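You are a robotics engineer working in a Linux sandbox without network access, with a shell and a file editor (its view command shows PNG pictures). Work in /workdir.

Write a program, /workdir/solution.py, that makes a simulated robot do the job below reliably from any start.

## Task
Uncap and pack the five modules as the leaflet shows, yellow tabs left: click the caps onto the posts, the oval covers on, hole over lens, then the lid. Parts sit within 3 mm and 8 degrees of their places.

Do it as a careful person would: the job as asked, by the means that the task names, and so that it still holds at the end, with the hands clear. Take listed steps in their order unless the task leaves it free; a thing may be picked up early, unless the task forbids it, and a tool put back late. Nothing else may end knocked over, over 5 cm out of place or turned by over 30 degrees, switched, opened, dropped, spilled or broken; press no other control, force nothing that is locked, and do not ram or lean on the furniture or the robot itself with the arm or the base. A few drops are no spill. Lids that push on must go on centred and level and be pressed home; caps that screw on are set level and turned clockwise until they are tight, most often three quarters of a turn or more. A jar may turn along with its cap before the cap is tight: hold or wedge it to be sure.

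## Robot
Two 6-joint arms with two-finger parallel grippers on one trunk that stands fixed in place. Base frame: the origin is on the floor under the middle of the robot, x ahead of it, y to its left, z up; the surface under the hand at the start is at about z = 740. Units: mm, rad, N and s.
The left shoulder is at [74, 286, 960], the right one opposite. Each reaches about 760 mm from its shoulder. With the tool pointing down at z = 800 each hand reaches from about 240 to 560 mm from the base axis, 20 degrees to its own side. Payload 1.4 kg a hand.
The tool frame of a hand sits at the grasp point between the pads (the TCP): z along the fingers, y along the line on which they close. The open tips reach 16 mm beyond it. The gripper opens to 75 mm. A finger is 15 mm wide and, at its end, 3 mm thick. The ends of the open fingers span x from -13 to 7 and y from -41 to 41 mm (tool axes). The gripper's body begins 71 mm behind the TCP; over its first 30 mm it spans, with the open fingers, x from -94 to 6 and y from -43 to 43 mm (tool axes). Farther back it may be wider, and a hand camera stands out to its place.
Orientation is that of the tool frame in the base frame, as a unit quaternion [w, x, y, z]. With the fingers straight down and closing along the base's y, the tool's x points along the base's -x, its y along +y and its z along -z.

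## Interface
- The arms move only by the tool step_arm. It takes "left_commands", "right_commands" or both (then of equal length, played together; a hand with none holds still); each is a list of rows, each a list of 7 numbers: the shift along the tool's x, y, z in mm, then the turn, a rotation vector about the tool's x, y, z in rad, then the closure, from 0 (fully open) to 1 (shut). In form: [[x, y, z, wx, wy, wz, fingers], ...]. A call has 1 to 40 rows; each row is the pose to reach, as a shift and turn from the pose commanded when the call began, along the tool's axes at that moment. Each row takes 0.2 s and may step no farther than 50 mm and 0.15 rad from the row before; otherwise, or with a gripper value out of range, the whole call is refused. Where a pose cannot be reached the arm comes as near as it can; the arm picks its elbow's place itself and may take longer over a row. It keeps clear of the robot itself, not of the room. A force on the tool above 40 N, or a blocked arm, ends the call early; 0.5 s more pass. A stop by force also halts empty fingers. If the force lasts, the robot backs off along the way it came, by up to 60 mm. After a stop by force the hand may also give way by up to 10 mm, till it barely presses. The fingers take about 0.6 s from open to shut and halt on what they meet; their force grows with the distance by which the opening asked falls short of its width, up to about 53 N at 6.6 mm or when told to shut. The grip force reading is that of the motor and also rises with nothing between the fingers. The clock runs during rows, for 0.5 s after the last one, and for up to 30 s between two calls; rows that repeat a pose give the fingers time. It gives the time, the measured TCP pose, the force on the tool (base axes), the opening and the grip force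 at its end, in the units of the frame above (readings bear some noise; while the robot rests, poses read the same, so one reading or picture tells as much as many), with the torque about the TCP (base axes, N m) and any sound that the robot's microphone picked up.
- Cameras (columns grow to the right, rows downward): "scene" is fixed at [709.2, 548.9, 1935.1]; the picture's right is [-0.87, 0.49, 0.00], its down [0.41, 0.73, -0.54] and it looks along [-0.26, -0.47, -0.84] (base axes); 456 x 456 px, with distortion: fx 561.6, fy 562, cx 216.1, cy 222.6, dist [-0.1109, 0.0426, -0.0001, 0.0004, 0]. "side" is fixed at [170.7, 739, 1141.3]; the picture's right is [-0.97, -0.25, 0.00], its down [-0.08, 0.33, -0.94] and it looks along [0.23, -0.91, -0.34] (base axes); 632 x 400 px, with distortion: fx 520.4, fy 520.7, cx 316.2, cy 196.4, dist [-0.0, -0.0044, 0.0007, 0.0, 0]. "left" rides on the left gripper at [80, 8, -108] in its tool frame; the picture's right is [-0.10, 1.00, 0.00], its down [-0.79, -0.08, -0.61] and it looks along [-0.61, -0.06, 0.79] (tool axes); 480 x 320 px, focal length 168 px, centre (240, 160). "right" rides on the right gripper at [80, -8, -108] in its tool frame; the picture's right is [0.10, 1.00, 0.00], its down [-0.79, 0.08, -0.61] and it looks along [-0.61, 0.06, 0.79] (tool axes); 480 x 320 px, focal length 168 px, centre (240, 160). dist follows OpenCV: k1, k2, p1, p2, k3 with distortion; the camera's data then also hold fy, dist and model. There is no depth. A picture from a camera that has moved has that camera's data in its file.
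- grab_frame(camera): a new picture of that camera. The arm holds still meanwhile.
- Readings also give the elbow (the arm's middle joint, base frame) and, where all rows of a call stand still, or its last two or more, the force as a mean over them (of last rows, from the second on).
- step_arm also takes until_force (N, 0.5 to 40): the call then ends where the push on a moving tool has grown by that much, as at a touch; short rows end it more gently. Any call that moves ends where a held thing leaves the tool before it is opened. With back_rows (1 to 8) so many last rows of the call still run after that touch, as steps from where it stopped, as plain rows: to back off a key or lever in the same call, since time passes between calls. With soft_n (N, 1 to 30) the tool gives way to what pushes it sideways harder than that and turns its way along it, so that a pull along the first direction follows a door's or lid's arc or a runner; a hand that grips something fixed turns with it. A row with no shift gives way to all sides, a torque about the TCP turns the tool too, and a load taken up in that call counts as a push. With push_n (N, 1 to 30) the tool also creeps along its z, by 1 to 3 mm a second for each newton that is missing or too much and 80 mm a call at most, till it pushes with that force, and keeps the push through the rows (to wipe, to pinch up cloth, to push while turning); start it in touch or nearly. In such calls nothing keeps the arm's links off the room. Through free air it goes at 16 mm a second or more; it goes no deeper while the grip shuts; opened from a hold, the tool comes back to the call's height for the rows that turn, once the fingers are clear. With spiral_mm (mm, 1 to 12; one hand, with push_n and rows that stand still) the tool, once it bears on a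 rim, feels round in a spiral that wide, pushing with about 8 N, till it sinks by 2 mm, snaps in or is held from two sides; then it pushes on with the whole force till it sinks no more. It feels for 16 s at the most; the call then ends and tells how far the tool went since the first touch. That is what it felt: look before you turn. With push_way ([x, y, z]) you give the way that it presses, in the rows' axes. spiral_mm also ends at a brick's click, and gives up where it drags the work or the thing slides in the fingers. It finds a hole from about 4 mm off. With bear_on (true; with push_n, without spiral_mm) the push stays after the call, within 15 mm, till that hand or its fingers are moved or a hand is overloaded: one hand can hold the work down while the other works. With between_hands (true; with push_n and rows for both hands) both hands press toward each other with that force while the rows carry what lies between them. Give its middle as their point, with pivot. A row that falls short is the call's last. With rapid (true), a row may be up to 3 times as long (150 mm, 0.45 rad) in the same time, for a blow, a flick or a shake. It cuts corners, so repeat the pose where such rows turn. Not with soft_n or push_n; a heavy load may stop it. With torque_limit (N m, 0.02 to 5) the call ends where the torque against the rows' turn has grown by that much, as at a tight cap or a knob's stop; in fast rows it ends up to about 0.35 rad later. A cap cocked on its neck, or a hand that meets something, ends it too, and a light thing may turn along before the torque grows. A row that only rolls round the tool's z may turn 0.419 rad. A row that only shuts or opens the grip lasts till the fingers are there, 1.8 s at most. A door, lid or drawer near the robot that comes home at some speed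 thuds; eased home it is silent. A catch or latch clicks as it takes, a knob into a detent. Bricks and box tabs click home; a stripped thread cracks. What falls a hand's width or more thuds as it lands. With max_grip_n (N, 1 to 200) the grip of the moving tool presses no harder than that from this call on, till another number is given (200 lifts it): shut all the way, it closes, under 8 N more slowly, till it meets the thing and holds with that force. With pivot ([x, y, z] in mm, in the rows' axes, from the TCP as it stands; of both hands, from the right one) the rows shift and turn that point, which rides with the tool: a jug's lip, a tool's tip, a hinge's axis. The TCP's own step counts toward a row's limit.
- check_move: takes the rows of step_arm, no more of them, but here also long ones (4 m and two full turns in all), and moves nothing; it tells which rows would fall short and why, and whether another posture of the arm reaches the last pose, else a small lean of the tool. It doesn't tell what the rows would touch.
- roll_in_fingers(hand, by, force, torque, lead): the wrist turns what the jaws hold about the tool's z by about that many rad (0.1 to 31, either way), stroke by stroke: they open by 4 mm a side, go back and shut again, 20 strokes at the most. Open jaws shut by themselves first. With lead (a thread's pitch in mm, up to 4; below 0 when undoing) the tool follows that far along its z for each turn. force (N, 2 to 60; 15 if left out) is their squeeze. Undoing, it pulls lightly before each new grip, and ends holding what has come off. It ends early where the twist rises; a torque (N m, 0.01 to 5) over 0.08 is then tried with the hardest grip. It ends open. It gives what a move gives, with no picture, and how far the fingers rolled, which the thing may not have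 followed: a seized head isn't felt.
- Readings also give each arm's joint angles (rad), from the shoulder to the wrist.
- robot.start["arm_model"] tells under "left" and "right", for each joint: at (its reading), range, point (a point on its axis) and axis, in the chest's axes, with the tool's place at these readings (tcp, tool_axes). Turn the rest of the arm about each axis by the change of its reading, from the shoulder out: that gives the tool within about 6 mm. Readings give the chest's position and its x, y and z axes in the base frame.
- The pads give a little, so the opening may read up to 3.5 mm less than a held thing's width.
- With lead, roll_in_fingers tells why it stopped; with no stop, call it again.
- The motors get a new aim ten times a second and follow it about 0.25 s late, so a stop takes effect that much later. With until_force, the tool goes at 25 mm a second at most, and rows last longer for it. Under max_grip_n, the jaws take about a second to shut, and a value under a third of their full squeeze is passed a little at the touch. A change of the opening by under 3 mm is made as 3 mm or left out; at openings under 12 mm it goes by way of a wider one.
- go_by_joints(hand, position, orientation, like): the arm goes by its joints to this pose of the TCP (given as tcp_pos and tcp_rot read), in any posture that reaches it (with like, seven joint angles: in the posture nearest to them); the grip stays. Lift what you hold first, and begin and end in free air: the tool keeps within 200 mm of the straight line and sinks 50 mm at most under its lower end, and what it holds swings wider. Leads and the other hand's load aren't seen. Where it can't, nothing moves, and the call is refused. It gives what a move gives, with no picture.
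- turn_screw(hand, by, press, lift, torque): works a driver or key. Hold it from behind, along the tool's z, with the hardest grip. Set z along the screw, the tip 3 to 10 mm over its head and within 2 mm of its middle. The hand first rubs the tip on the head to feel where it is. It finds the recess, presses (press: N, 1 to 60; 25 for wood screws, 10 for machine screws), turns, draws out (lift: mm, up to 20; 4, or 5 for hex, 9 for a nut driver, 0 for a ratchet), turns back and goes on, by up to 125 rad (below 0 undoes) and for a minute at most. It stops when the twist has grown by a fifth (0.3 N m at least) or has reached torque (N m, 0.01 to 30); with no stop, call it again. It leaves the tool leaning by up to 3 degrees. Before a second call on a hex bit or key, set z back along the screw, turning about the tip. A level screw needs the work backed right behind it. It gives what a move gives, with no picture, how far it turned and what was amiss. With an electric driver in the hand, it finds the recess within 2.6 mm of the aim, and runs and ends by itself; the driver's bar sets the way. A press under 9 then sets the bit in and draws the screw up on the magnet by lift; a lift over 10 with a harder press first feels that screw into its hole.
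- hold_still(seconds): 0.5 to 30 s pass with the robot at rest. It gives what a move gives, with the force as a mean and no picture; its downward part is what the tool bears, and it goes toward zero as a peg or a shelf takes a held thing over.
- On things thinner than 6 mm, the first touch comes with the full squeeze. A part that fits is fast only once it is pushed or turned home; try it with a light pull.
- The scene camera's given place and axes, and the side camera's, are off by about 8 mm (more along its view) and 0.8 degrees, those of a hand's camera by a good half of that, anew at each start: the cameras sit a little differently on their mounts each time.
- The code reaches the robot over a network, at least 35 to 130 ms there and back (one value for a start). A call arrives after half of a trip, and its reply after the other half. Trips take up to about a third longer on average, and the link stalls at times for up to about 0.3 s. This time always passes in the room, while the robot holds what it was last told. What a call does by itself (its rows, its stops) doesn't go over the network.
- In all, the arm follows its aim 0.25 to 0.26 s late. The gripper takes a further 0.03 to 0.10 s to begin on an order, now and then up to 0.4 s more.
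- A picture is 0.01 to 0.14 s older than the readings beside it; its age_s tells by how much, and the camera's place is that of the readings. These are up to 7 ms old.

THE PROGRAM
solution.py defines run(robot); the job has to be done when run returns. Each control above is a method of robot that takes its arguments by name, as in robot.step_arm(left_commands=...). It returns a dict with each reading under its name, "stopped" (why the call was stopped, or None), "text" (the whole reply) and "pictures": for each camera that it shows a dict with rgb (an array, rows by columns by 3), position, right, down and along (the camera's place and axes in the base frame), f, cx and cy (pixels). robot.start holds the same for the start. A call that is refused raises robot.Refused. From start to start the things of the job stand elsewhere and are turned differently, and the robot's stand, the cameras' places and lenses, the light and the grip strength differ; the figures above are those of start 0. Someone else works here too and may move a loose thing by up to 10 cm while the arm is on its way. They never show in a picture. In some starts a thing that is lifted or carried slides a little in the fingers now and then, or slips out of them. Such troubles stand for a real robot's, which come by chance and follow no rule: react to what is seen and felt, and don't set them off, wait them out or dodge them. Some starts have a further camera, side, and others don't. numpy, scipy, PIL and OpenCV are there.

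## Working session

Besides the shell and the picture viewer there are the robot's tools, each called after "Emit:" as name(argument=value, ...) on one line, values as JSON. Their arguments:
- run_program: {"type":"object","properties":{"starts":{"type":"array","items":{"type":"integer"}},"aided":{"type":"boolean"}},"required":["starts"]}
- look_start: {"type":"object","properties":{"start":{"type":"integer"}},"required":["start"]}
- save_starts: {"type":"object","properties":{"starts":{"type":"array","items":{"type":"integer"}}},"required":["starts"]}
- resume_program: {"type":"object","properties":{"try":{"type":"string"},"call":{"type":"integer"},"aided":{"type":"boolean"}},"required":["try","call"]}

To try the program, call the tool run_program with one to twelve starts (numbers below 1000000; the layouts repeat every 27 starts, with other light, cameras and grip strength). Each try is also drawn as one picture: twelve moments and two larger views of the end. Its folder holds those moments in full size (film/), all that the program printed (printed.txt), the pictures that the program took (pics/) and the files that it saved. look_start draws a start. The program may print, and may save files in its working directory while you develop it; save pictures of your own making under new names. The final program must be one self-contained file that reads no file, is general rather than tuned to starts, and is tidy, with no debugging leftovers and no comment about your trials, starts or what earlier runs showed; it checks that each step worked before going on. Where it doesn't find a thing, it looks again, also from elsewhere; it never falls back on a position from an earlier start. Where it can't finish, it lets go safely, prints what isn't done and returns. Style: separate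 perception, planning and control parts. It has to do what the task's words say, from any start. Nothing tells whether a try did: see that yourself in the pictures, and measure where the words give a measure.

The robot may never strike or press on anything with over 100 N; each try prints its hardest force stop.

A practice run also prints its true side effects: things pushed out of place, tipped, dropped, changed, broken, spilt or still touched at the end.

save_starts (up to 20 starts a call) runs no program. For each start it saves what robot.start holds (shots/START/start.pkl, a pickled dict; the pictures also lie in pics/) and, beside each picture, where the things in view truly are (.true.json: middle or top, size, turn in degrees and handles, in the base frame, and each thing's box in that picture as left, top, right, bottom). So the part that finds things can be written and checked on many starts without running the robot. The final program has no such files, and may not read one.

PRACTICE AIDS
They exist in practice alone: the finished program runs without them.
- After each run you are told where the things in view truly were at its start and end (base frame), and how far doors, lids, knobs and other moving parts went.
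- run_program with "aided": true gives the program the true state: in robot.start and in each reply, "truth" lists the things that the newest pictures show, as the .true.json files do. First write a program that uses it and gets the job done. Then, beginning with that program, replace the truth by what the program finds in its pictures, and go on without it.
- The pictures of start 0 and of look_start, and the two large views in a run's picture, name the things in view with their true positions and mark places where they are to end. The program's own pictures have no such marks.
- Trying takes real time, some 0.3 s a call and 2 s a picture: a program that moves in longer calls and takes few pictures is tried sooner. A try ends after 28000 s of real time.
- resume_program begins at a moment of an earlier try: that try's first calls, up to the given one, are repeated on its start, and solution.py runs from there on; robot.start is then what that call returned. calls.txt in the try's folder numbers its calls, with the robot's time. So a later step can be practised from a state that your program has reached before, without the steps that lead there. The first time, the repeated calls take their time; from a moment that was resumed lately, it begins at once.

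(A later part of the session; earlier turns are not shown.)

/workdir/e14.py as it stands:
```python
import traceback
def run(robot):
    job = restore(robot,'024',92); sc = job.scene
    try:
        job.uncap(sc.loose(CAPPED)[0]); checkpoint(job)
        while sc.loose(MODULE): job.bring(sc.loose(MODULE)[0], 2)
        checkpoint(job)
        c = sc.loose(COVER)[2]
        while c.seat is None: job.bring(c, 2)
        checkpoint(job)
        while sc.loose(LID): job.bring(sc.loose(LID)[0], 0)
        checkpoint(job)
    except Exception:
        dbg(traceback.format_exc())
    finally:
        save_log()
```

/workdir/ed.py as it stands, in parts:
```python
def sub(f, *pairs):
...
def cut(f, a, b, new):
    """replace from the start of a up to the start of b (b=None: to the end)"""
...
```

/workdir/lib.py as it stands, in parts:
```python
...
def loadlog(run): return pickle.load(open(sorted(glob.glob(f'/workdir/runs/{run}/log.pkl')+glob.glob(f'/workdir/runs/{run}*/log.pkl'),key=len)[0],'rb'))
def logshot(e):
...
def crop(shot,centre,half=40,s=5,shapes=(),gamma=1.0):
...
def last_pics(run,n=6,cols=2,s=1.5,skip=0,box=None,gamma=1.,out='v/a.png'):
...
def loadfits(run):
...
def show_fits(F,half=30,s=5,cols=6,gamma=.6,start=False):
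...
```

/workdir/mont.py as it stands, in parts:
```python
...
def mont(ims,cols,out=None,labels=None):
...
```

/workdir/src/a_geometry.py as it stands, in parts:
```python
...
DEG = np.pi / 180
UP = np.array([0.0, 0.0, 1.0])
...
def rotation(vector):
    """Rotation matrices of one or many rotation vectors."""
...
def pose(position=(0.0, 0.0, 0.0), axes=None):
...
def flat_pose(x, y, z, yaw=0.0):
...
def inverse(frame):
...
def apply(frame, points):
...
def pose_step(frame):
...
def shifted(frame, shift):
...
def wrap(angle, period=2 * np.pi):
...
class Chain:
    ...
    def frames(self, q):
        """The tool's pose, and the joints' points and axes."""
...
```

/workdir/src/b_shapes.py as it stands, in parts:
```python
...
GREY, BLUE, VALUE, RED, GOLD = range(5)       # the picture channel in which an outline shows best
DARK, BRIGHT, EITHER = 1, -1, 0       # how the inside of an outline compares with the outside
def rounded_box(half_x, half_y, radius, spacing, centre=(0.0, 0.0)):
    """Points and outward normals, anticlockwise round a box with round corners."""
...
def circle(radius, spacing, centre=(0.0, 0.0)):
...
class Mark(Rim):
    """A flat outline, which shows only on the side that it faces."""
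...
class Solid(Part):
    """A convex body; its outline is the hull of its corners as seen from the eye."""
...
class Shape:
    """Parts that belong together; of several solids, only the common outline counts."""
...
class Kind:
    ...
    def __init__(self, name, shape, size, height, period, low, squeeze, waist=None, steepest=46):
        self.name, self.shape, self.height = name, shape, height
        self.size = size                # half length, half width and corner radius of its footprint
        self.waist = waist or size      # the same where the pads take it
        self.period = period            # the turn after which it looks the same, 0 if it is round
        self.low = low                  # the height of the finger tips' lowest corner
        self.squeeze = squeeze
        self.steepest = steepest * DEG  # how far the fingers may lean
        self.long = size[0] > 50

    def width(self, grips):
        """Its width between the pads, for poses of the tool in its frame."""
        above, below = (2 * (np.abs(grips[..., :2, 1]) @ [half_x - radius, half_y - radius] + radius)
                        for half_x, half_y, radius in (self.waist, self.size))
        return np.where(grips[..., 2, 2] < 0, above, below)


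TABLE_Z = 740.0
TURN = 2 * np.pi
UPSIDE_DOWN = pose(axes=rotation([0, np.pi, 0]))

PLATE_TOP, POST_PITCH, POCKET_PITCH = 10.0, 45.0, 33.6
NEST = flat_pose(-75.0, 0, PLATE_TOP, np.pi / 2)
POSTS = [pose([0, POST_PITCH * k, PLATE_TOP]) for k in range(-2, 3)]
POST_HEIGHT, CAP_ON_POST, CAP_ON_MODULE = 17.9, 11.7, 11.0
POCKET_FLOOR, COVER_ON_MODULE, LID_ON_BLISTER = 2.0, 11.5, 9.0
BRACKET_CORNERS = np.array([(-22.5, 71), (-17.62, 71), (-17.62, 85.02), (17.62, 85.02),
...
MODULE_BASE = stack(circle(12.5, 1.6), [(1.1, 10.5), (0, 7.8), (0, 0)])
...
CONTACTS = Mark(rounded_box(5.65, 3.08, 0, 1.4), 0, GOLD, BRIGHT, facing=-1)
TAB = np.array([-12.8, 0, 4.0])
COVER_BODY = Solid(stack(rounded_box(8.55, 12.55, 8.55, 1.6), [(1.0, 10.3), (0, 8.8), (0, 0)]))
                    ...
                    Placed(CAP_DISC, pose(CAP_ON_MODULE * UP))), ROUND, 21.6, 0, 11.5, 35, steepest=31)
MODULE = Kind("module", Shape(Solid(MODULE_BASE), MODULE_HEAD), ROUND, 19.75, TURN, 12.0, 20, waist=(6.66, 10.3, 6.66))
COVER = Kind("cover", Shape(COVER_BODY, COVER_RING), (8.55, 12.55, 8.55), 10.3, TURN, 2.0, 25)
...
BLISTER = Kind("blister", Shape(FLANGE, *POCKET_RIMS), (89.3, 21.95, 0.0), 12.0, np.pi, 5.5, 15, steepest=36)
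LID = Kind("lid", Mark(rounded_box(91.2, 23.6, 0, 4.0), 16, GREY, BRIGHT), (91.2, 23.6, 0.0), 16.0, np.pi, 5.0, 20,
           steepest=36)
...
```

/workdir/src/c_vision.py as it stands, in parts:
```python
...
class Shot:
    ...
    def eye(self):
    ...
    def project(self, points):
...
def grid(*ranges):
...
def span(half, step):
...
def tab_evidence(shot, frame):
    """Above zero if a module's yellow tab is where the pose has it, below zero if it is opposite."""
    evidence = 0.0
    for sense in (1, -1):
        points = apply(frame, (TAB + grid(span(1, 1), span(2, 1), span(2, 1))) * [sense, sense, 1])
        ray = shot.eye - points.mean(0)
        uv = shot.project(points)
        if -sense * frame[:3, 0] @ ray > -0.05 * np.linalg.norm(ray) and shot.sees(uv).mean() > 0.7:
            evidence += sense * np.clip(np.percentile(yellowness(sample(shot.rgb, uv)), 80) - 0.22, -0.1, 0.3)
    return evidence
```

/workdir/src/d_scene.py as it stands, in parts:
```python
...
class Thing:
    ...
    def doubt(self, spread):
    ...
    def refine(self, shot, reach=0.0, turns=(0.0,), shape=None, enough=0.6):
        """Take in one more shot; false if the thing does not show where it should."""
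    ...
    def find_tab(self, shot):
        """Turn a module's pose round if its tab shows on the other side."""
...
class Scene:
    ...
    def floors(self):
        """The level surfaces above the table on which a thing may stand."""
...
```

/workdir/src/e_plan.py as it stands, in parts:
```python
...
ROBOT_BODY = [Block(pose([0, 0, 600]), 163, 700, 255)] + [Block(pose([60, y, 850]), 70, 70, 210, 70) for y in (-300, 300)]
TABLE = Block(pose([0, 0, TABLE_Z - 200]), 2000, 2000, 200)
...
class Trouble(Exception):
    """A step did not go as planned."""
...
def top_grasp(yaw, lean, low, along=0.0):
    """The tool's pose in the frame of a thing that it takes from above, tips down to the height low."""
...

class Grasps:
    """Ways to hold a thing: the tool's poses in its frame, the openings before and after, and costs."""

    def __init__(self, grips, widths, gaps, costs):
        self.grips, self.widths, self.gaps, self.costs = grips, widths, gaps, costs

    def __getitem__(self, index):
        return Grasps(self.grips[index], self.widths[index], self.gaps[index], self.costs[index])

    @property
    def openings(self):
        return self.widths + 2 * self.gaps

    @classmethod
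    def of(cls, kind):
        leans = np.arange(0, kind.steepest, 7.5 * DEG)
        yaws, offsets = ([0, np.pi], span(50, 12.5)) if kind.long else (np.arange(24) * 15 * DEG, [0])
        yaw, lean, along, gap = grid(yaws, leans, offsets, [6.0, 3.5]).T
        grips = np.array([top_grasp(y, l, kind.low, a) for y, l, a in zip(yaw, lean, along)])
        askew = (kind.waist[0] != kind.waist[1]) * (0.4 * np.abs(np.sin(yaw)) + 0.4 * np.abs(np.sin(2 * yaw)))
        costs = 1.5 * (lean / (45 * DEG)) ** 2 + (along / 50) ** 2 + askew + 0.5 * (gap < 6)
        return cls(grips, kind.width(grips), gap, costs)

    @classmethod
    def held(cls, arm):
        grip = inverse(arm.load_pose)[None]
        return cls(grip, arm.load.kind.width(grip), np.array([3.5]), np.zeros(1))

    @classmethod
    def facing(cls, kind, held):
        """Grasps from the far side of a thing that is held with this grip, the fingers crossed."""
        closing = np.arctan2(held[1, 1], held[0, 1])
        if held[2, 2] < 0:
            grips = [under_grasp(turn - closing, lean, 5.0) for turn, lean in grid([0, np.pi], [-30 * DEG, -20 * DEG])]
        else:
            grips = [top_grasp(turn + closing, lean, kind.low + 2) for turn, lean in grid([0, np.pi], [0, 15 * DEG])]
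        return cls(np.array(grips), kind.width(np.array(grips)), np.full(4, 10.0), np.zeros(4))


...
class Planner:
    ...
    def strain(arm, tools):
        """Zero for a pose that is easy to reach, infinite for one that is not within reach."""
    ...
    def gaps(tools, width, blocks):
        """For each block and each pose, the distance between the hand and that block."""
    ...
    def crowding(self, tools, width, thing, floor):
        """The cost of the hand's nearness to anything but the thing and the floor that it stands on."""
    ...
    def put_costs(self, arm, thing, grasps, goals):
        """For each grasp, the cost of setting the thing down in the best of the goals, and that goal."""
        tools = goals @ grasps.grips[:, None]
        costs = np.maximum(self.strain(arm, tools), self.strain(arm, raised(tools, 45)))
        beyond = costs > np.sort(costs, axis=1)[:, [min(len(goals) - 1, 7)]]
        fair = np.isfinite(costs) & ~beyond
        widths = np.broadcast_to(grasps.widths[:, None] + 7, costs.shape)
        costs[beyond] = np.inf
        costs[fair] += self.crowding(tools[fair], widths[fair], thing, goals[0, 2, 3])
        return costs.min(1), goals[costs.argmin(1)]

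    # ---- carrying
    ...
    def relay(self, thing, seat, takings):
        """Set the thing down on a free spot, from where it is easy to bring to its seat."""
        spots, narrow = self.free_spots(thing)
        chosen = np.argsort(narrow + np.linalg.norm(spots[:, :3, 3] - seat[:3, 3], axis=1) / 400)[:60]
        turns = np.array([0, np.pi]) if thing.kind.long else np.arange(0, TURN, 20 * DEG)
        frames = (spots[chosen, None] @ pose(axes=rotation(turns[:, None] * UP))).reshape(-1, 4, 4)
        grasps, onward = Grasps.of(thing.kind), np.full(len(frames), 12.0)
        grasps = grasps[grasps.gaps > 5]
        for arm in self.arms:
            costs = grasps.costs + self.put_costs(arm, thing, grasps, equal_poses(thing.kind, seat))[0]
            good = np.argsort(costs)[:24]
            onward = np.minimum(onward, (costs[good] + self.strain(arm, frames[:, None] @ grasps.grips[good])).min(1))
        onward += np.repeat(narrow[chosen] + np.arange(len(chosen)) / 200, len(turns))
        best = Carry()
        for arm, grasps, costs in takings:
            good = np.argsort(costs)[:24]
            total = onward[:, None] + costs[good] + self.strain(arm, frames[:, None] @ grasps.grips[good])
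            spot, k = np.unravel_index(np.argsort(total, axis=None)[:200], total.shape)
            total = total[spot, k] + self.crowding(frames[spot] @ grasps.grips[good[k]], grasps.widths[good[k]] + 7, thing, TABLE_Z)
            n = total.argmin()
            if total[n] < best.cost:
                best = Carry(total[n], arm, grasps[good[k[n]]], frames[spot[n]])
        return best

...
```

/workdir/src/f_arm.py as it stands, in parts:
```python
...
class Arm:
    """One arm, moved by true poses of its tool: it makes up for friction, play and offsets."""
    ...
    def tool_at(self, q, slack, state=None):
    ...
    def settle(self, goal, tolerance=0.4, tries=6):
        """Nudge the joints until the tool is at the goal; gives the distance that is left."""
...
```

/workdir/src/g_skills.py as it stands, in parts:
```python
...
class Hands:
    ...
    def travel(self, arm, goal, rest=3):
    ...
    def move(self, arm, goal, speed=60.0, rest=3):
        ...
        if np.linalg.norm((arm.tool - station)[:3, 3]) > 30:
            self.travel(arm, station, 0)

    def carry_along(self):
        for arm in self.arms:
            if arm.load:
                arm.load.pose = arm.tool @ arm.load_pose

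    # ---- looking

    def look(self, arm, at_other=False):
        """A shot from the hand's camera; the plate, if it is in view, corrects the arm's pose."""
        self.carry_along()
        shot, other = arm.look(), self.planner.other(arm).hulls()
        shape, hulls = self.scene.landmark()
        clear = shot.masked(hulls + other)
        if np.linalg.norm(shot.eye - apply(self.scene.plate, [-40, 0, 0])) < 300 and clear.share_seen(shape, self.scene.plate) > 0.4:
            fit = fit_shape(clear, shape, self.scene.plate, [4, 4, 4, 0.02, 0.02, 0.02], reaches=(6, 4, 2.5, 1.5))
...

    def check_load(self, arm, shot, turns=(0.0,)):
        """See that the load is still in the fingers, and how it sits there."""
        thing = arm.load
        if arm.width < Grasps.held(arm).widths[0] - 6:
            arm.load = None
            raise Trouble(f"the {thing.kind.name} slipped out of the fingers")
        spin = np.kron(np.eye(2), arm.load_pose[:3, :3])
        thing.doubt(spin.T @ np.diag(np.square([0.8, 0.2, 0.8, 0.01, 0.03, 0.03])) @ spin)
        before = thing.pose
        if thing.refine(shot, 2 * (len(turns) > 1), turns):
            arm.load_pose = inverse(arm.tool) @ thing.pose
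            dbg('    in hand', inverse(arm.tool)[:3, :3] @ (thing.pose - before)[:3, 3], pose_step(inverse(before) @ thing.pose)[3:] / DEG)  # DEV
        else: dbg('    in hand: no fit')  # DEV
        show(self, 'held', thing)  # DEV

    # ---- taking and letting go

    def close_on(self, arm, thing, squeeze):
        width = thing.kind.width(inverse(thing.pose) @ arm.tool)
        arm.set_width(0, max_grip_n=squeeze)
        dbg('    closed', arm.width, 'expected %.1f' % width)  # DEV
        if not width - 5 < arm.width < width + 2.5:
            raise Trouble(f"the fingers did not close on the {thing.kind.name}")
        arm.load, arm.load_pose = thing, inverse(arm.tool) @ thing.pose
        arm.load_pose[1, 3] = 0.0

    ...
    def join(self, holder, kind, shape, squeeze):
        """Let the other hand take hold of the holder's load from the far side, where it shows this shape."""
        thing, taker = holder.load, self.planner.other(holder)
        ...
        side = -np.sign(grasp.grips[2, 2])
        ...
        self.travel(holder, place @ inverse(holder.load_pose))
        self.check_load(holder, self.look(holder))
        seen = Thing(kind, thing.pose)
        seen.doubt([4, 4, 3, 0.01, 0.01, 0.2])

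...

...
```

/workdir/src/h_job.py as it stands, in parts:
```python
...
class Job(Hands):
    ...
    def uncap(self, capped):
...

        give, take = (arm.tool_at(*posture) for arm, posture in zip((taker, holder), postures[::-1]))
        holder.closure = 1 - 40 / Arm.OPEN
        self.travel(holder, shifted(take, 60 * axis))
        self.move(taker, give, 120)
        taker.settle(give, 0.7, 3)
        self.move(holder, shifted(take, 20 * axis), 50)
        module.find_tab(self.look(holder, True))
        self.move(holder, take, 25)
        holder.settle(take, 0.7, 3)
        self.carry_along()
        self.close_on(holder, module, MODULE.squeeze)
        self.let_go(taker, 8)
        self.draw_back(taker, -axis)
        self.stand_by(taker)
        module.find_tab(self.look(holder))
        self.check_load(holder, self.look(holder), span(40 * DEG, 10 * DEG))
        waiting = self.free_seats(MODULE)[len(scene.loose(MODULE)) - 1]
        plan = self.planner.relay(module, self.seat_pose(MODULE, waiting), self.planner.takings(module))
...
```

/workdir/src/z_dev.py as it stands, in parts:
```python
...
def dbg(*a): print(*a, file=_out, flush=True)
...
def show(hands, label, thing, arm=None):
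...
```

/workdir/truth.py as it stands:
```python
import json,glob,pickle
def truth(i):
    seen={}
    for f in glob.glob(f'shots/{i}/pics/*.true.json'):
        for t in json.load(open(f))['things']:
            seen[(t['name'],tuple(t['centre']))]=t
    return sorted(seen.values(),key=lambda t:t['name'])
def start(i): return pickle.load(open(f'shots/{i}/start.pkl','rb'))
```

```bash
cd /workdir && cat runs/026*/dev.txt
```

```text
  plan left cost 0.0 final False lean 0 open 36.8 None
    95 sight capped module [261.3 236.1 748.1] yaw -0 err [0.3 0.1 0.1] yaw 0.0 
    97 sight capped module [260.7 236.9 749.6] yaw -0 err [-0.3  0.9  1.6] yaw -0.0 
    99 sight capped module [260.7 237.6 750. ] yaw -0 err [-0.4  1.6  2. ] yaw -0.0 
    settled 0.4
    closed 24.0 expected 24.8
    in hand [ 0.02  0.12 -0.36] [-0.29 -1.78 -0.  ]
    103 held capped module [261.4 237.9 774.4] yaw -0 err [-1.   1.   2.4] yaw 0.0 
  meeting [380.   0. 870.] [-0.17  0.96  0.22]
    plate 267 0.84 d 7.1 [2.67 0.01 0.16]
    in hand [-0.04  0.05 -0.07] [-0.14 -0.03 -0.  ]
    106 held capped module [380.7   1.1 867.6] yaw -19 err [-1.   3.7  0.9] yaw 0.0 
    plate 189 0.71 d 6.9 [-0.11 -0.61  1.73]
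    taker sees [ 0.3  -0.8   0.54  0.07 -0.05 51.14] [0.22 0.12 2.8 ]
    plate 181 0.77 d 4.2 [ 0.32 -0.29 -0.8 ]
    taker sees [ 0.61 -0.66  1.35  0.12 -0.07 51.84] [0.2  0.11 2.56]
    touch: gap 1.7 holder moved [ 0.7   0.2  -0.67] [-1.7 -5.3 -2.3] [-2.   4.2  1.2]
    plate 174 0.79 d 3.2 [-0.3   0.42  0.21]
    taker sees [ 1.46 -0.26 -0.3   0.12 -0.07 52.01] [0.15 0.1  0.3 ]
    closed 24.0 expected 24.8
    push 6 None [-0.2  0.4  0.5] [378.81  25.67 874.35] 24.0
   # 121 step_arm None ['heard: pop']
    push 11 pop [ 0.5 -0.6  0.2] [378.23  29.44 876.82] 24.0
    plate 276 0.86 d 2.5 [ 0.04 -0.11 -0.39]
    in hand [-0.45 -0.02  0.15] [-0.04 -0.42  0.  ]
    125 held cap [374.5  58.4 885.7] yaw -19 err [-0.4  3.6  0.8] yaw -0.0 
  cap to 3 0.3777494178820682 True
    plate 247 0.91 d 7.2 [ 0.34 -0.12  0.64]
    in hand [-0.07 -0.03 -0.02] [ 0.01 -0.83  0.  ]
    128 held cap [418.8  22.7 790.3] yaw -90 err [-0.1  1.8  2.7] yaw 0.0 
    plate 217 0.90 d 4.8 [0.03 0.11 0.03]
    in hand [-0.02 -0.04  0.09] [ 0.04  0.05 -0.  ]
    130 held cap [419.1  25.5 776.6] yaw -90 err [0.2 1.5 2. ] yaw 0.0 
    lined up 0.5
    137 lined cap [420.   25.2 770.3] yaw -90 err [0.  1.2 2.7] yaw 0.0 
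    lowered [-0.12 -0.36  3.14] [ 0.3 -0.6  3. ] None
   # 139 step_arm None ['heard: snap']
    push 8 snap [ 2.2 -0.7 11.5] [418.83  25.57 777.13] 23.2
    seated [-0.62 -0.17  1.29  0.12  0.34  0.03]
    plate 279 0.91 d 5.6 [ 1.18  0.03 -0.12]
    143 sight cap [419.6  25.7 763.1] yaw -90 err [-0.3  0.7  1.5] yaw -0.0 
    plate 293 0.84 d 4.7 [ 1.57 -0.23 -0.79]
    closed 17.2 expected 17.7
    plate 252 0.84 d 3.2 [ 0.34 -0.25 -0.13]
    plate 255 0.85 d 1.6 [ 0.06 -0.05  0.02]
    in hand [-1.42  0.18 -0.63] [  0.34   0.67 -40.01]
    160 held module [384.8   0.8 873.5] yaw -8 err [-0.7  3.4  0.9] yaw -32.8 tab 0.00
  park at [255. -80. 740.] 0.9150783480489374 tab 0.0
    plate 217 0.90 d 9.4 [-1.86 -1.83  0.52]
Traceback (most recent call last):
  File "solution.py", line 2007, in run
    job.uncap(sc.loose(CAPPED)[0]); checkpoint(job)
    ~~~~~~~~~^^^^^^^^^^^^^^^^^^^^^
  File "solution.py", line 1951, in uncap
    self.set_down(holder, plan.goal)
    ~~~~~~~~~~~~~^^^^^^^^^^^^^^^^^^^
  File "solution.py", line 1756, in set_down
    self.check_load(arm, self.look(arm))
    ~~~~~~~~~~~~~~~^^^^^^^^^^^^^^^^^^^^^
  File "solution.py", line 1664, in check_load
    raise Trouble(f"the {thing.kind.name} slipped out of the fingers")
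sol.Trouble: the module slipped out of the fingers
```

```bash
cd /workdir && cat > t.py <<'E'
from lib import *
for e in loadlog('026')[-18:]:
    r=e['reply']; print(e['n'],e['name'],r.get('time_s'),r.get('left_gripper_width'),r.get('left_finger_force'),r.get('right_gripper_width'),[(t['centre'],t.get('yaw')) for t in r.get('truth',[]) if t['name'].startswith('sample') and t['centre'][1]<100])
P=[e for e in loadlog('026') if e['name']=='grab_frame']
print([e['n'] for e in P])
last_pics('026',8,4,2.4,box=(165,100,315,220),gamma=.6)
E
python t.py
```

```text
146 step_arm 297.1 40.4 0.1 24.0 [([381.0, 6.0, 866.0], 15.0)]
147 step_arm 298.1 40.4 0.0 24.0 [([383.0, 7.0, 870.0], 15.0)]
148 step_arm 300.5 40.4 0.0 24.0 [([383.0, 7.0, 870.0], 15.0)]
149 grab_frame None None None None [([383.0, 7.0, 870.0], 15.0)]
150 step_arm 303.1 40.4 0.1 24.0 [([383.0, 8.0, 870.0], 15.0)]
151 step_arm 304.1 40.4 0.0 24.0 [([383.0, 8.0, 870.0], 15.0)]
152 step_arm 305.0 40.4 0.0 24.0 [([383.0, 8.0, 870.0], 15.0)]
153 step_arm 306.0 40.4 0.0 24.0 [([383.0, 8.0, 871.0], 15.0)]
154 step_arm 308.6 17.2 17.4 24.0 [([383.0, 8.0, 871.0], 15.0)]
155 step_arm 310.3 14.0 16.5 40.8 [([384.0, 8.0, 875.0], 25.0)]
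156 step_arm 312.1 14.0 16.9 40.8 [([384.0, 7.0, 875.0], 25.0)]
157 step_arm 316.2 14.0 16.7 40.8 [([384.0, 7.0, 875.0], 25.0)]
158 step_arm 318.7 14.0 16.6 40.8 [([384.0, 7.0, 875.0], 25.0)]
159 grab_frame None None None None [([384.0, 7.0, 875.0], 25.0)]
160 grab_frame None None None None [([384.0, 7.0, 875.0], 25.0)]
161 step_arm 323.4 14.0 16.5 40.8 [([307.0, -103.0, 810.0], 27.0)]
162 step_arm 326.4 14.0 16.9 40.8 [([253.0, -88.0, 759.0], 7.0)]
163 grab_frame None None None None [([253.0, -88.0, 759.0], 7.0)]
[95, 97, 99, 103, 106, 109, 111, 116, 124, 125, 128, 130, 143, 149, 159, 160, 163]
```

View /workdir/v/a.png

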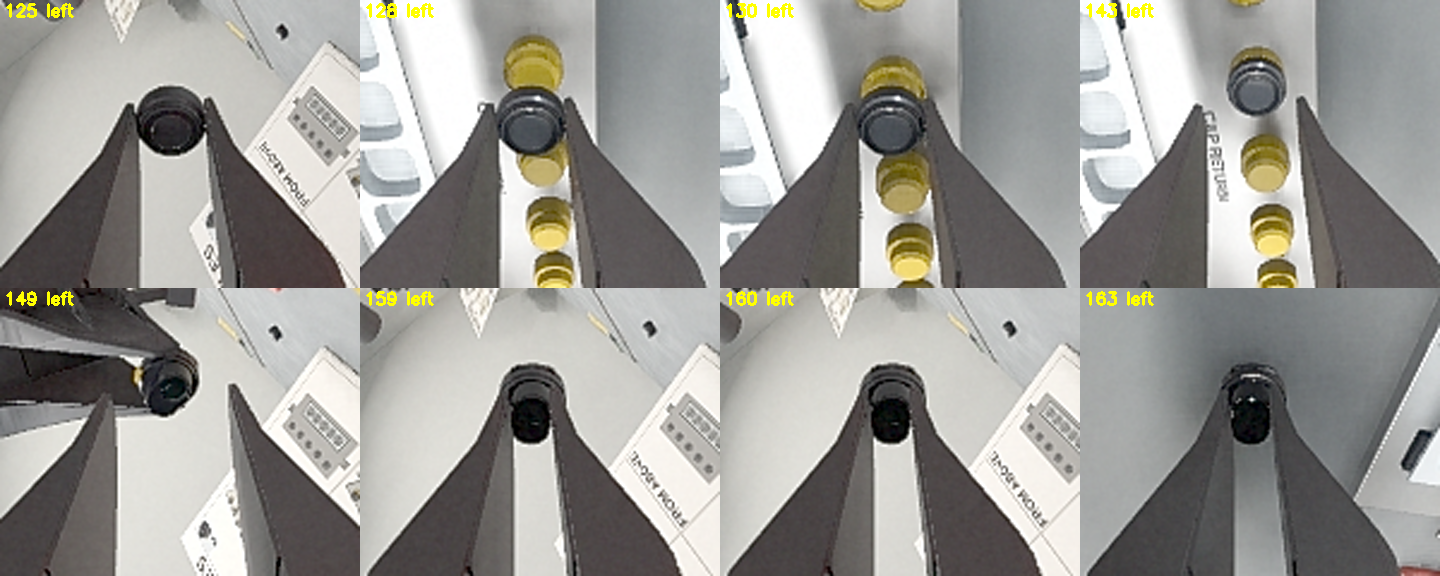

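```bash
cd /workdir && cat > t.py <<'E'
from lib import *
Lg={e['n']:e for e in loadlog('026')}
F=[f for f in loadfits('026') if f['by']=='refine']; f=F[-1]; print(f['n'],f['share'])
T=f['expected']@flat_pose(0,0,0,40*DEG)
ims=[]
for n in (149,160):
    sh=logshot(Lg[n]); Tn=T if n==160 else Lg[154]['arms']['left']['tool']@inverse(Lg[160]['arms']['left']['tool'])@T
    top=Mark(rounded_box(6.66,10.3,6.66,1.2),19.75,0,0)
    ims.append(crop(sh,sh.project(apply(Tn,[0,0,10])),30,8,[(Shape(Solid(MODULE_BASE)),Tn),(top,Tn),(Mark(circle(1,.5,(-12.8,0)),4,0,0),Tn)],.5))
    print(inverse(Lg[160]['arms']['left']['tool'])@T)
sh=logshot(Lg[124]); ims.append(crop(sh,(235,152),30,8,[],.5))
mont(ims,3,'v/a.png')
E
python t.py
```

```text
160 0.782608695652174
[[-0.6   0.8   0.04 -1.05]
 [ 0.8   0.6   0.    0.  ]
 [-0.02  0.03 -1.   25.46]
 [ 0.    0.    0.    1.  ]]
[[-0.6   0.8   0.04 -1.05]
 [ 0.8   0.6   0.    0.  ]
 [-0.02  0.03 -1.   25.46]
 [ 0.    0.    0.    1.  ]]
```

View /workdir/v/a.png

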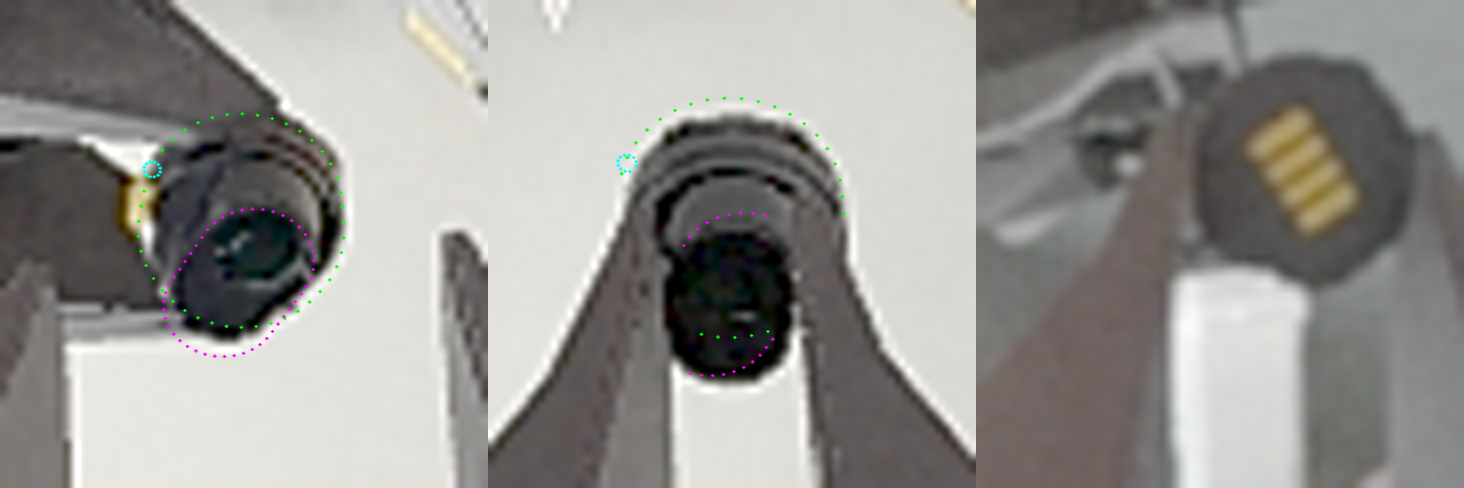

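```bash
cd /workdir && cat > t.py <<'E'
from lib import *
Lg={e['n']:e for e in loadlog('026')}
seen=set()
for n in (95,143,163):
  for t in Lg[n]['reply']['truth']:
    if (t['name'],t['centre'][2]) not in seen: seen.add((t['name'],t['centre'][2])); print(n,t)
F=[f for f in loadfits('026') if f['by']=='refine' and f['n'] in(95,97,99,103,125,128,130,143)]
show_fits(F,24,7,4,.6)
E
python t.py
```

```text
95 {'name': 'blister strip', 'centre': [345.0, -21.0, 756.0], 'size': [179.0, 44.0, 12.0], 'yaw': -90.0, 'tilt': 0, 'foot_top_z': [750.0, 761.0]}
95 {'name': 'sample module', 'centre': [379.0, 205.0, 758.0], 'size': [25.0, 25.0, 20.0], 'yaw': -166.0, 'tilt': 0, 'foot_top_z': [748.0, 768.0]}
95 {'name': 'round transport cap', 'centre': [412.0, 304.0, 765.0], 'size': [24.0, 24.0, 11.0], 'yaw': -71.0, 'tilt': 0, 'foot_top_z': [759.0, 770.0]}
95 {'name': 'oval face cover', 'centre': [406.0, -262.0, 753.0], 'size': [18.0, 24.0, 10.0], 'yaw': 169.0, 'tilt': 0, 'foot_top_z': [748.0, 758.0]}
95 {'name': 'oval face cover', 'centre': [616.0, -304.0, 745.0], 'size': [18.0, 24.0, 10.0], 'yaw': 54.0, 'tilt': 0, 'foot_top_z': [740.0, 750.0]}
95 {'name': 'blister lid', 'centre': [205.0, -382.0, 750.0], 'size': [184.0, 49.0, 20.0], 'yaw': 67.0, 'tilt': 0, 'foot_top_z': [740.0, 759.0]}
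143 {'name': 'sample module', 'centre': [356.0, -164.0, 864.0], 'size': [25.0, 25.0, 20.0], 'yaw': 14.0, 'tilt': 74, 'foot_top_z': [844.0, 883.0]}
143 {'name': 'round transport cap', 'centre': [420.0, 25.0, 767.0], 'size': [24.0, 24.0, 11.0], 'yaw': -43.0, 'tilt': 0, 'foot_top_z': [761.0, 772.0]}
163 {'name': 'sample module', 'centre': [253.0, -88.0, 759.0], 'size': [25.0, 25.0, 20.0], 'yaw': 7.0, 'tilt': 1, 'foot_top_z': [749.0, 769.0]}
```

View /workdir/v/a.png

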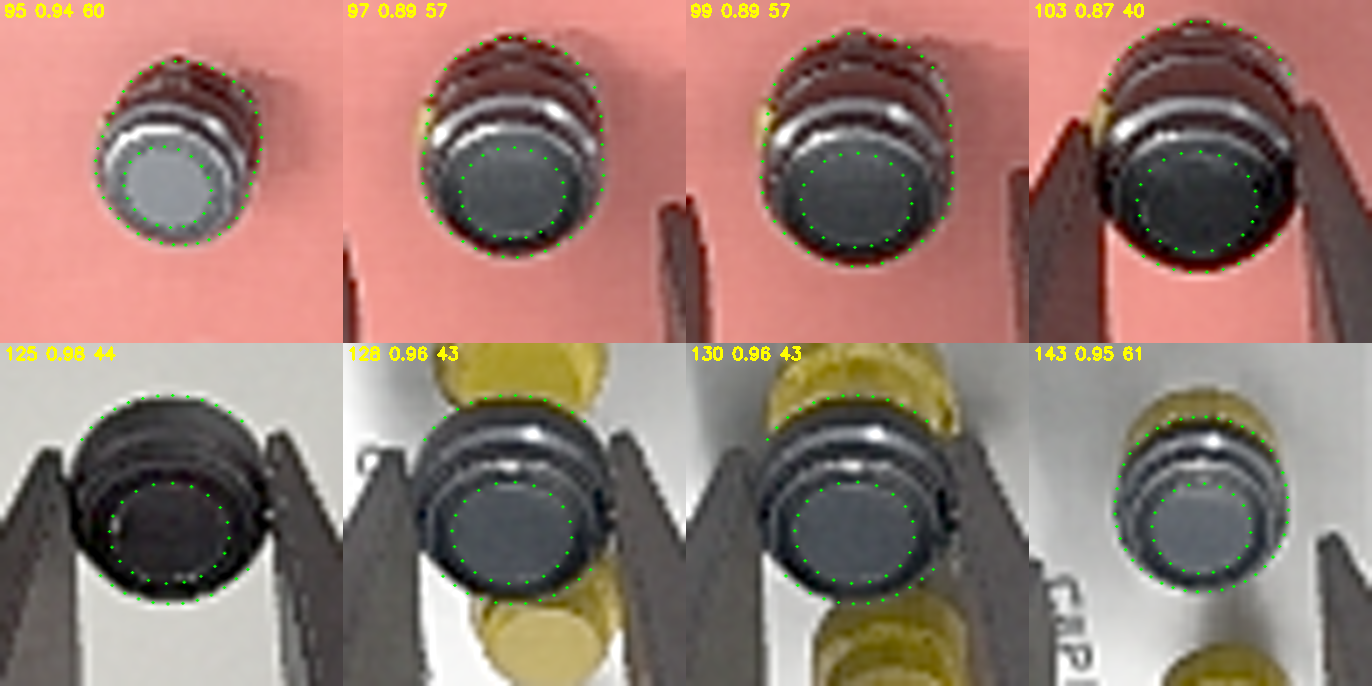

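```bash
cd /workdir
python - <<'E'
from ed import *
sub('b_shapes.py','''        self.long = size[0] > 50
''','''        self.long = size[0] > 50
        self.oval = self.waist[0] < self.waist[1]
''','''        return np.where(grips[..., 2, 2] < 0, above, below)
''','''        return np.where(grips[..., 2, 2] < 0, above, below)

    def askew(self, grips):
        """The angle by which an oval thing turns between the pads, till its flat sides lie against them."""
        return self.oval * (grips[..., 2, 2] < 0) * wrap(np.arctan2(grips[..., 1, 1], grips[..., 0, 1]), np.pi)

    def squared(self, grips):
        return pose(axes=rotation(-self.askew(grips)[..., None] * UP)) @ grips
''','waist=(6.66, 10.3, 6.66)','waist=(7.0, 10.6, 7.0)',
'''Mark(rounded_box(91.2, 23.6, 0, 4.0), 16, GREY, BRIGHT), (91.2, 23.6, 0.0), 16.0''','''Mark(rounded_box(91.2, 23.6, 0, 4.0), 19.5, GREY, BRIGHT), (92.0, 24.3, 0.0), 19.5''',
'2.0, 11.5, 9.0','2.0, 11.5, 6.0','TAB = np.array([-12.8, 0, 4.0])','TAB = np.array([-13.2, 0, 4.0])')
sub('c_vision.py','grid(span(1, 1), span(2, 1), span(2, 1))','grid(span(1.5, 1.5), span(4.5, 1.5), span(3, 1.5))','uv)), 80)','uv)), 90)')
cut('e_plan.py','class Grasps:','    @classmethod\n    def facing','''class Grasps:
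    """Ways to hold a thing: the tool's poses in its frame before and after closing, the openings and costs."""

    def __init__(self, kind, grips, gaps, costs):
        self.kind, self.grips, self.gaps, self.costs = kind, grips, gaps, costs
        self.on_ends = np.abs(kind.askew(grips)) > 60 * DEG
        self.holds = np.where(self.on_ends[..., None, None], grips, kind.squared(grips))
        self.openings, self.widths = kind.width(grips) + 2 * gaps, kind.width(self.holds)

    def __getitem__(self, index):
        return Grasps(self.kind, self.grips[index], self.gaps[index], self.costs[index])

    @classmethod
    def of(cls, kind):
        leans = np.arange(0, kind.steepest, 7.5 * DEG)
        yaws, offsets = ([0, np.pi], span(50, 12.5)) if kind.long else (np.arange(24) * 15 * DEG, [0])
        yaw, lean, along, gap = grid(yaws, leans, offsets, [6.0, 3.5]).T
        grips = np.array([top_grasp(y, l, kind.low, a) for y, l, a in zip(yaw, lean, along)])
        askew = np.abs(kind.askew(grips)) / (45 * DEG)
        costs = 1.5 * (lean / (45 * DEG)) ** 2 + (along / 50) ** 2 + np.minimum(1.5 * askew ** 2, 2.0) + 0.5 * (gap < 6)
        return cls(kind, grips, gap, costs)[(askew < 1.01) | (askew > 1.99)]

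    @classmethod
    def held(cls, arm):
        return cls(arm.load.kind, inverse(arm.load_pose)[None], np.array([3.5]), np.zeros(1))

''')
sub('e_plan.py','return cls(np.array(grips), kind.width(np.array(grips)), np.full(4, 10.0), np.zeros(4))','return cls(kind, np.array(grips), np.full(4, 10.0), np.zeros(4))',
'tools = goals @ grasps.grips[:, None]\n','tools = goals @ grasps.holds[:, None]\n',
'''        costs[beyond] = np.inf
        costs[fair] += self.crowding(tools[fair], widths[fair], thing, goals[0, 2, 3])
''','''        costs[fair] += self.crowding(tools[fair], widths[fair], thing, goals[0, 2, 3])
        costs[beyond | grasps.on_ends[:, None]] = np.inf
''','total = onward[:, None] + costs[good] + self.strain(arm, frames[:, None] @ grasps.grips[good])','total = onward[:, None] + costs[good] + self.strain(arm, frames[:, None] @ grasps.holds[good])',
'self.crowding(frames[spot] @ grasps.grips[good[k]]','self.crowding(frames[spot] @ grasps.holds[good[k]]')
cut('g_skills.py','    def check_load','    # ---- taking','''    def check_load(self, arm, shot):
        """See that the load is still in the fingers, and how it sits there."""
        thing, kind = arm.load, arm.load.kind
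        if arm.width < 2 * min(kind.waist[:2]) - 5:
            arm.load = None
            raise Trouble(f"the {kind.name} slipped out of the fingers")
        square = kind.oval and arm.width < 2 * kind.waist[0] + 1
        if square:
            arm.load_pose = inverse(kind.squared(inverse(arm.load_pose)))
            arm.load_pose[1, 3] = 0.0
            self.carry_along()
        spin = np.kron(np.eye(2), arm.load_pose[:3, :3])
        thing.doubt(spin.T @ np.diag(np.square([0.8, 0.2, 0.8, 0.01, 0.03, 0.01 if square else 0.03])) @ spin)
        before = thing.pose
        if thing.refine(shot):
            arm.load_pose = inverse(arm.tool) @ thing.pose
            dbg('    in hand', inverse(arm.tool)[:3, :3] @ (thing.pose - before)[:3, 3], pose_step(inverse(before) @ thing.pose)[3:] / DEG)  # DEV
        else: dbg('    in hand: no fit')  # DEV
        show(self, 'held', thing)  # DEV

''')
sub('g_skills.py','if not width - 5 < arm.width < width + 2.5:','if not 2 * min(thing.kind.waist[:2]) - 5 < arm.width < width + 3:')
cut('h_job.py','        give, take = (arm','        self.close_on(holder, module','''        give, take = (arm.tool_at(*posture) for arm, posture in zip((taker, holder), postures[::-1]))
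        place = give @ taker.load_pose
        take = place @ self.planner.square_grip(holder, MODULE, place, inverse(place) @ take)
        holder.closure = 1 - 36 / Arm.OPEN
        self.travel(holder, shifted(take, 60 * axis))
        self.move(taker, give, 120)
        taker.settle(give, 0.7, 3)
        self.move(holder, shifted(take, 20 * axis), 50)
        module.find_tab(self.look(holder, True))
        self.move(holder, take, 25)
        holder.settle(take, 0.7, 3)
        self.carry_along()
''')
sub('h_job.py','''        module.find_tab(self.look(holder))
        self.check_load(holder, self.look(holder), span(40 * DEG, 10 * DEG))
''','''        self.check_load(holder, self.look(holder))
''')
sub('e_plan.py','''    # ---- looking
''','''    def square_grip(self, arm, kind, place, grip):
        """The grip, turned about the thing's axis so that the pads meet its flat sides well enough."""
        turns = span(180 * DEG, 5 * DEG)
        grips = pose(axes=rotation(turns[:, None] * UP)) @ grip
        tools = np.array([place @ grips, place @ pose(60 * UP) @ grips])
        costs = self.strain(arm, tools).max(0) + 0.5 * np.abs(turns) + (kind.askew(grips) / (25 * DEG)) ** 2
        blocks = self.scene.blocks(self.scene.things) + self.scene.floors() + [TABLE] + ROBOT_BODY
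        return grips[(costs + 4 * np.maximum(1 - self.gaps(tools[0], 40.0, blocks).min(0) / 30, 0) ** 2).argmin()]

    # ---- looking
''')
E
./mk.sh e14.py
```

```text
(no output)
```

Emit:
resume_program(try="024_start24", call=92, aided=true)

```text
start 24: the program ran to its end; ended at 429 s after 138 calls; force stops 0; side effects: strip cover is still touched; picture: runs/027_start24/film.png
truly, at the start (base frame, mm): blister strip middle [310.0, -299.0, 746.0], turned -86.0 degrees; sample module middle [412.0, 304.0, 758.0], turned -71.0 degrees; sample module middle [379.0, 205.0, 758.0], turned -166.0 degrees; sample module middle [338.0, 271.0, 758.0], turned 4.0 degrees; sample module middle [295.0, 338.0, 758.0], turned -126.0 degrees; sample module middle [261.0, 236.0, 758.0], turned 54.0 degrees; round transport cap middle [412.0, 304.0, 765.0], turned -71.0 degrees; oval face cover middle [406.0, -262.0, 753.0], turned 169.0 degrees; round transport cap middle [379.0, 205.0, 765.0], turned -166.0 degrees; oval face cover middle [461.0, -327.0, 753.0], turned 99.0 degrees; round transport cap middle [338.0, 271.0, 765.0], turned 4.0 degrees; oval face cover middle [616.0, -304.0, 745.0], turned 54.0 degrees; round transport cap middle [295.0, 338.0, 765.0], turned -126.0 degrees; oval face cover middle [477.0, -455.0, 745.0], turned 40.0 degrees; round transport cap middle [261.0, 236.0, 765.0], turned 54.0 degrees; oval face cover middle [475.0, -400.0, 753.0], turned 17.0 degrees
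truly, at the end (base frame, mm): blister strip middle [345.0, -21.0, 756.0], turned -90.0 degrees; sample module middle [412.0, 304.0, 758.0], turned -71.0 degrees; sample module middle [379.0, 205.0, 758.0], turned -166.0 degrees; sample module middle [338.0, 271.0, 758.0], turned 4.0 degrees; sample module middle [295.0, 338.0, 758.0], turned -126.0 degrees; sample module middle [345.0, -20.0, 761.0], turned -88.0 degrees; round transport cap middle [412.0, 304.0, 765.0], turned -71.0 degrees; oval face cover middle [347.0, -19.0, 784.0], turned -90.0 degrees; round transport cap middle [379.0, 205.0, 765.0], turned -166.0 degrees; oval face cover middle [461.0, -327.0, 753.0], turned 99.0 degrees; round transport cap middle [338.0, 271.0, 765.0], turned 4.0 degrees; oval face cover middle [616.0, -304.0, 745.0], turned 54.0 degrees; round transport cap middle [295.0, 338.0, 765.0], turned -126.0 degrees; oval face cover middle [477.0, -455.0, 745.0], turned 40.0 degrees; round transport cap middle [420.0, 70.0, 767.0], turned 88.0 degrees; oval face cover middle [475.0, -400.0, 753.0], turned 17.0 degrees
```

```bash
cd /workdir && tail -n +34 runs/027*/dev.txt
```

```text
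    plate 146 0.85 d 4.2 [-0.6  -0.2   0.11]
    in hand [-0.03  0.03 -0.01] [ 0.14 -0.07 -0.  ]
    134 held cap [421.6  70.  778.3] yaw 45 err [-0.5 -0.   1.7] yaw -0.0 
    lined up 0.7
    141 lined cap [419.7  70.1 770.1] yaw 44 err [-0.3  0.1  1.5] yaw 0.0 
    lowered [-0.39  0.2   2.5 ] [ 0.8 -1.9  5.4] None
    push 8 None [ 1.1 -1.1 11.9] [422.92  73.72 781.12] 23.2
   # 144 step_arm None ['heard: snap']
    push 14 snap [-0.4 -0.2 17.2] [422.35  73.99 778.99] 23.2
    seated [-0.29  0.03  0.55 -0.08  0.11 -0.11]
    plate 193 0.85 d 4.8 [-0.13 -0.46 -0.48]
    148 sight cap [419.4  70.1 763.1] yaw 45 err [-0.7  0.1  1.5] yaw -0.0 
    plate 177 0.74 d 6.6 [ 2.25  0.17 -1.48]
    closed 13.2 expected 14.1
    in hand [ 0.56 -0.38  0.03] [-0.66 -0.1   0.02]
    164 held module [384.2  -1.6 869.1] yaw 35 err [0.4 2.  0.2] yaw 20.5 tab 0.10
  park at [255. -80. 740.] 0.88215445366816 tab 0.1
    plate 285 0.91 d 8.7 [ 0.3  -1.34  1.33]
    in hand [ 0.32 -0.32 -0.14] [ 0.21 -0.1   0.05]
    167 held module [254.6 -83.9 757.8] yaw 40 err [-1.4  2.2  2.8] yaw -0.3 tab 0.10
    plate 313 0.92 d 5.3 [ 0.72 -0.54  0.4 ]
    172 sight module [256.2 -84.7 741.1] yaw 41 err [-0.8  1.3  1.1] yaw 1.0 tab 0.20
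checkpoint 172 cpu 4
  plan right cost 1.0 final True lean 15 open 26.0 [344.47 -19.97 752.23]
    plate 218 0.98 d 2.7 [-0.14  0.27  0.53]
    176 sight module [255.7 -83.7 741.3] yaw 44 err [-1.2  2.3  1.3] yaw 3.5 tab 0.46
    plate 220 0.93 d 5.5 [-0.66  0.33  0.14]
    178 sight module [255.6 -83.9 741.4] yaw 43 err [-1.3  2.1  1.4] yaw 3.2 tab 0.56
    plate 204 0.92 d 4.2 [0.1  0.08 0.07]
    180 sight module [255.6 -83.8 741.4] yaw 43 err [-1.3  2.2  1.4] yaw 2.8 tab 0.66
   # 181 step_arm None ["right hand out of reach, approached as far as the arm can: row 1 (row 1: the arm would meet the robot's body; short by 4.0 mm and 0.0 rad)"]
    settled 0.3
    closed 13.2 expected 14.0
    plate 233 0.91 d 3.9 [0.65 0.4  0.14]
    in hand [-0.27 -0.06 -0.17] [0.14 0.03 0.01]
    185 held module [255.3 -84.5 773.3] yaw 42 err [-1.6  1.5  2.3] yaw -3.5 tab 0.66
    plate 315 0.91 d 6.2 [0.35 0.43 0.45]
    in hand [-0.08  0.01 -0.08] [-0.66  0.06  0.01]
    188 held module [345.9 -17.7 795.3] yaw -90 err [ 1.   1.2 -0.7] yaw -3.3 tab 0.66
    plate 306 0.89 d 7.6 [ 0.7  -0.68  0.08]
    in hand [ 0.24  0.03 -0.05] [0.   0.02 0.01]
    190 held module [346.9 -21.1 777.9] yaw -91 err [-0.1  0.9 -0.1] yaw -3.5 tab 0.66
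    lined up 0.3
    197 lined module [344.4 -20.  765.2] yaw -90 err [-0.6  1.1  0.2] yaw -3.1 tab 0.66
    lowered [-0.7   1.16  3.02] [-0.7  1.3  1.2] None
    push 2 None [0.5 0.2 6.5] [341.16 -21.37 780.2 ] 13.2
    push 4 None [1.5 1.2 7. ] [340.98 -21.47 779.71] 13.2
    push 6 None [0.8 0.7 8.2] [340.73 -21.73 779.24] 13.2
    push 8 None [1.  1.8 9.1] [340.4  -21.74 778.93] 13.2
    seated [ 2.11 -1.39 -1.16 -0.33 -0.53  0.03]
    plate 313 0.90 d 6.2 [ 0.25 -0.14 -0.06]
    206 sight module [343.7 -21.2 751.8] yaw -90 err [0.7 0.8 0.8] yaw -1.7 tab 0.76
checkpoint 206 cpu 6
  plan right cost 3.3 final True lean 15 open 31.2 [343.74 -21.17 763.31]
    209 sight cover [ 401.7 -261.8  750.7] yaw 170 err [-4.3  0.2  2.8] yaw 1.1 
    211 sight cover [ 402.  -261.5  750.8] yaw 170 err [-4.   0.5  2.9] yaw 0.7 
    213 sight cover [ 402.2 -260.8  750.1] yaw 170 err [-3.8  1.3  2.3] yaw 0.7 
    settled 0.7
    closed 18.4 expected 19.2
    in hand [ 0.12 -0.15  0.37] [0.28 0.05 0.49]
    220 held cover [ 402.5 -260.7  781.1] yaw 170 err [-4.5  1.3  2.2] yaw -0.8 
    plate 268 0.93 d 5.0 [ 0.94 -0.25  0.03]
    in hand [-0.17 -0.03  0.31] [-0.05 -0.25  0.53]
    223 held cover [343.4 -21.1 797. ] yaw -89 err [-0.6  1.   1.2] yaw -0.4 
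    223 module False module [343.7 -21.2 751.8] yaw -90 err [0.7 0.8 0.8] yaw -1.7 tab 0.76
    plate 259 0.93 d 5.7 [0.21 0.28 0.28]
    in hand [-0.06 -0.02  0.12] [ 0.08 -0.21  0.5 ]
    225 held cover [344.6 -19.7 783.9] yaw -89 err [-0.4  0.3  1. ] yaw -0.2 
    225 module False module [343.7 -21.2 751.8] yaw -90 err [0.7 0.8 0.8] yaw -1.7 tab 0.76
Traceback (most recent call last):
  File "solution.py", line 2032, in run
    while c.seat is None: job.bring(c, 2)
                          ~~~~~~~~~^^^^^^
  File "solution.py", line 1893, in bring
    self.seat(plan.arm, seat, plan.goal)
    ~~~~~~~~~^^^^^^^^^^^^^^^^^^^^^^^^^^^
  File "solution.py", line 1909, in seat
    heard = self.lower_onto(arm, lambda: self.seat_pose(kind, seat) @ spin, self.ENTRY[kind], watch if module else None)
  File "solution.py", line 1767, in lower_onto
    left = arm.settle(above(entry + 2), 0.4)
  File "solution.py", line 1568, in settle
    self.nudge(change)
    ~~~~~~~~~~^^^^^^^^
  File "solution.py", line 1578, in nudge
    self.send([before + travel + lead] * 2)
    ~~~~~~~~~^^^^^^^^^^^^^^^^^^^^^^^^^^^^^^
  File "solution.py", line 1497, in send
    reply = self.link.call("step_arm", **{self.side + "_commands": self.rows(part)}, **options)
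  File "solution.py", line 1982, in _logged
    r = _call(self, name, **k); _logged.n += 1
  File "solution.py", line 1374, in call
    reply = getattr(self.robot, name)(**arguments)
Refused: row 1 steps farther than a row can; nothing moved
```

```bash
cd /workdir && cat > t.py <<'E'
from lib import *
for e in loadlog('027')[-9:]:
    r=e['reply']; a=e['arms']['right']; print(e['n'],e['name'],r.get('time_s'),r.get('right_force'),a['tool'][:3,3],a['q'],(a['aim']-a['q'])*1000)
F=[f for f in loadfits('027') if f['by']=='refine' and f['n'] in(172,176,180,185,190,206,209,213,220,223,225)]
show_fits(F,24,6,5,.6)
E
python t.py
```

```text
221 step_arm 418.9 [-5.4, -2.2, 0.5] [ 381.68 -104.06  820.55] [0.54 0.45 1.9  0.57 1.7  0.97] [-436.6   -51.26  145.08   11.94   71.64  668.24]
222 step_arm 422.1 [-2.2, -1.1, 2.1] [340.12 -21.17 817.54] [0.81 0.5  1.84 0.5  1.65 0.57] [-257.78   -4.76   51.38   10.44   31.76  386.73]
223 grab_frame None None [340.23 -21.04 817.64] [0.81 0.5  1.84 0.5  1.65 0.57] [  1.7   43.41  18.05 -56.66 -13.43  -9.35]
224 step_arm 424.3 [0.1, -0.2, 2.7] [342.07 -20.46 804.31] [0.8  0.52 1.87 0.44 1.65 0.58] [  8.28  20.13  -8.2    3.27 -12.26 -16.38]
225 grab_frame None None [341.99 -20.44 804.31] [0.8  0.52 1.87 0.44 1.65 0.58] [ -6.37  47.58  22.64 -58.32 -19.49  15.45]
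226 step_arm 426.1 [-0.7, 0.2, 2.2] [343.68 -20.06 798.55] [0.79 0.54 1.88 0.41 1.64 0.58] [ -0.69  33.85  15.73 -34.35 -13.77  10.51]
227 step_arm 427.1 [-1.9, 0.5, 1.2] [336.86 -26.01 796.2 ] [0.79 0.54 1.88 0.45 1.64 0.59] [ -6.35  41.03  24.54 -91.62 -11.85  12.9 ]
228 step_arm 428.0 [-0.8, 0.1, 2.9] [339.55 -23.67 794.42] [0.79 0.55 1.88 0.43 1.64 0.57] [ -5.5   42.88   8.74  15.28 -17.66  17.33]
229 step_arm 429.0 [0.4, 2.3, -1.4] [343.94 -19.72 800.96] [0.79 0.52 1.87 0.42 1.64 0.58] [ -3.87  69.29  11.76 -48.12 -15.24 -14.82]
```

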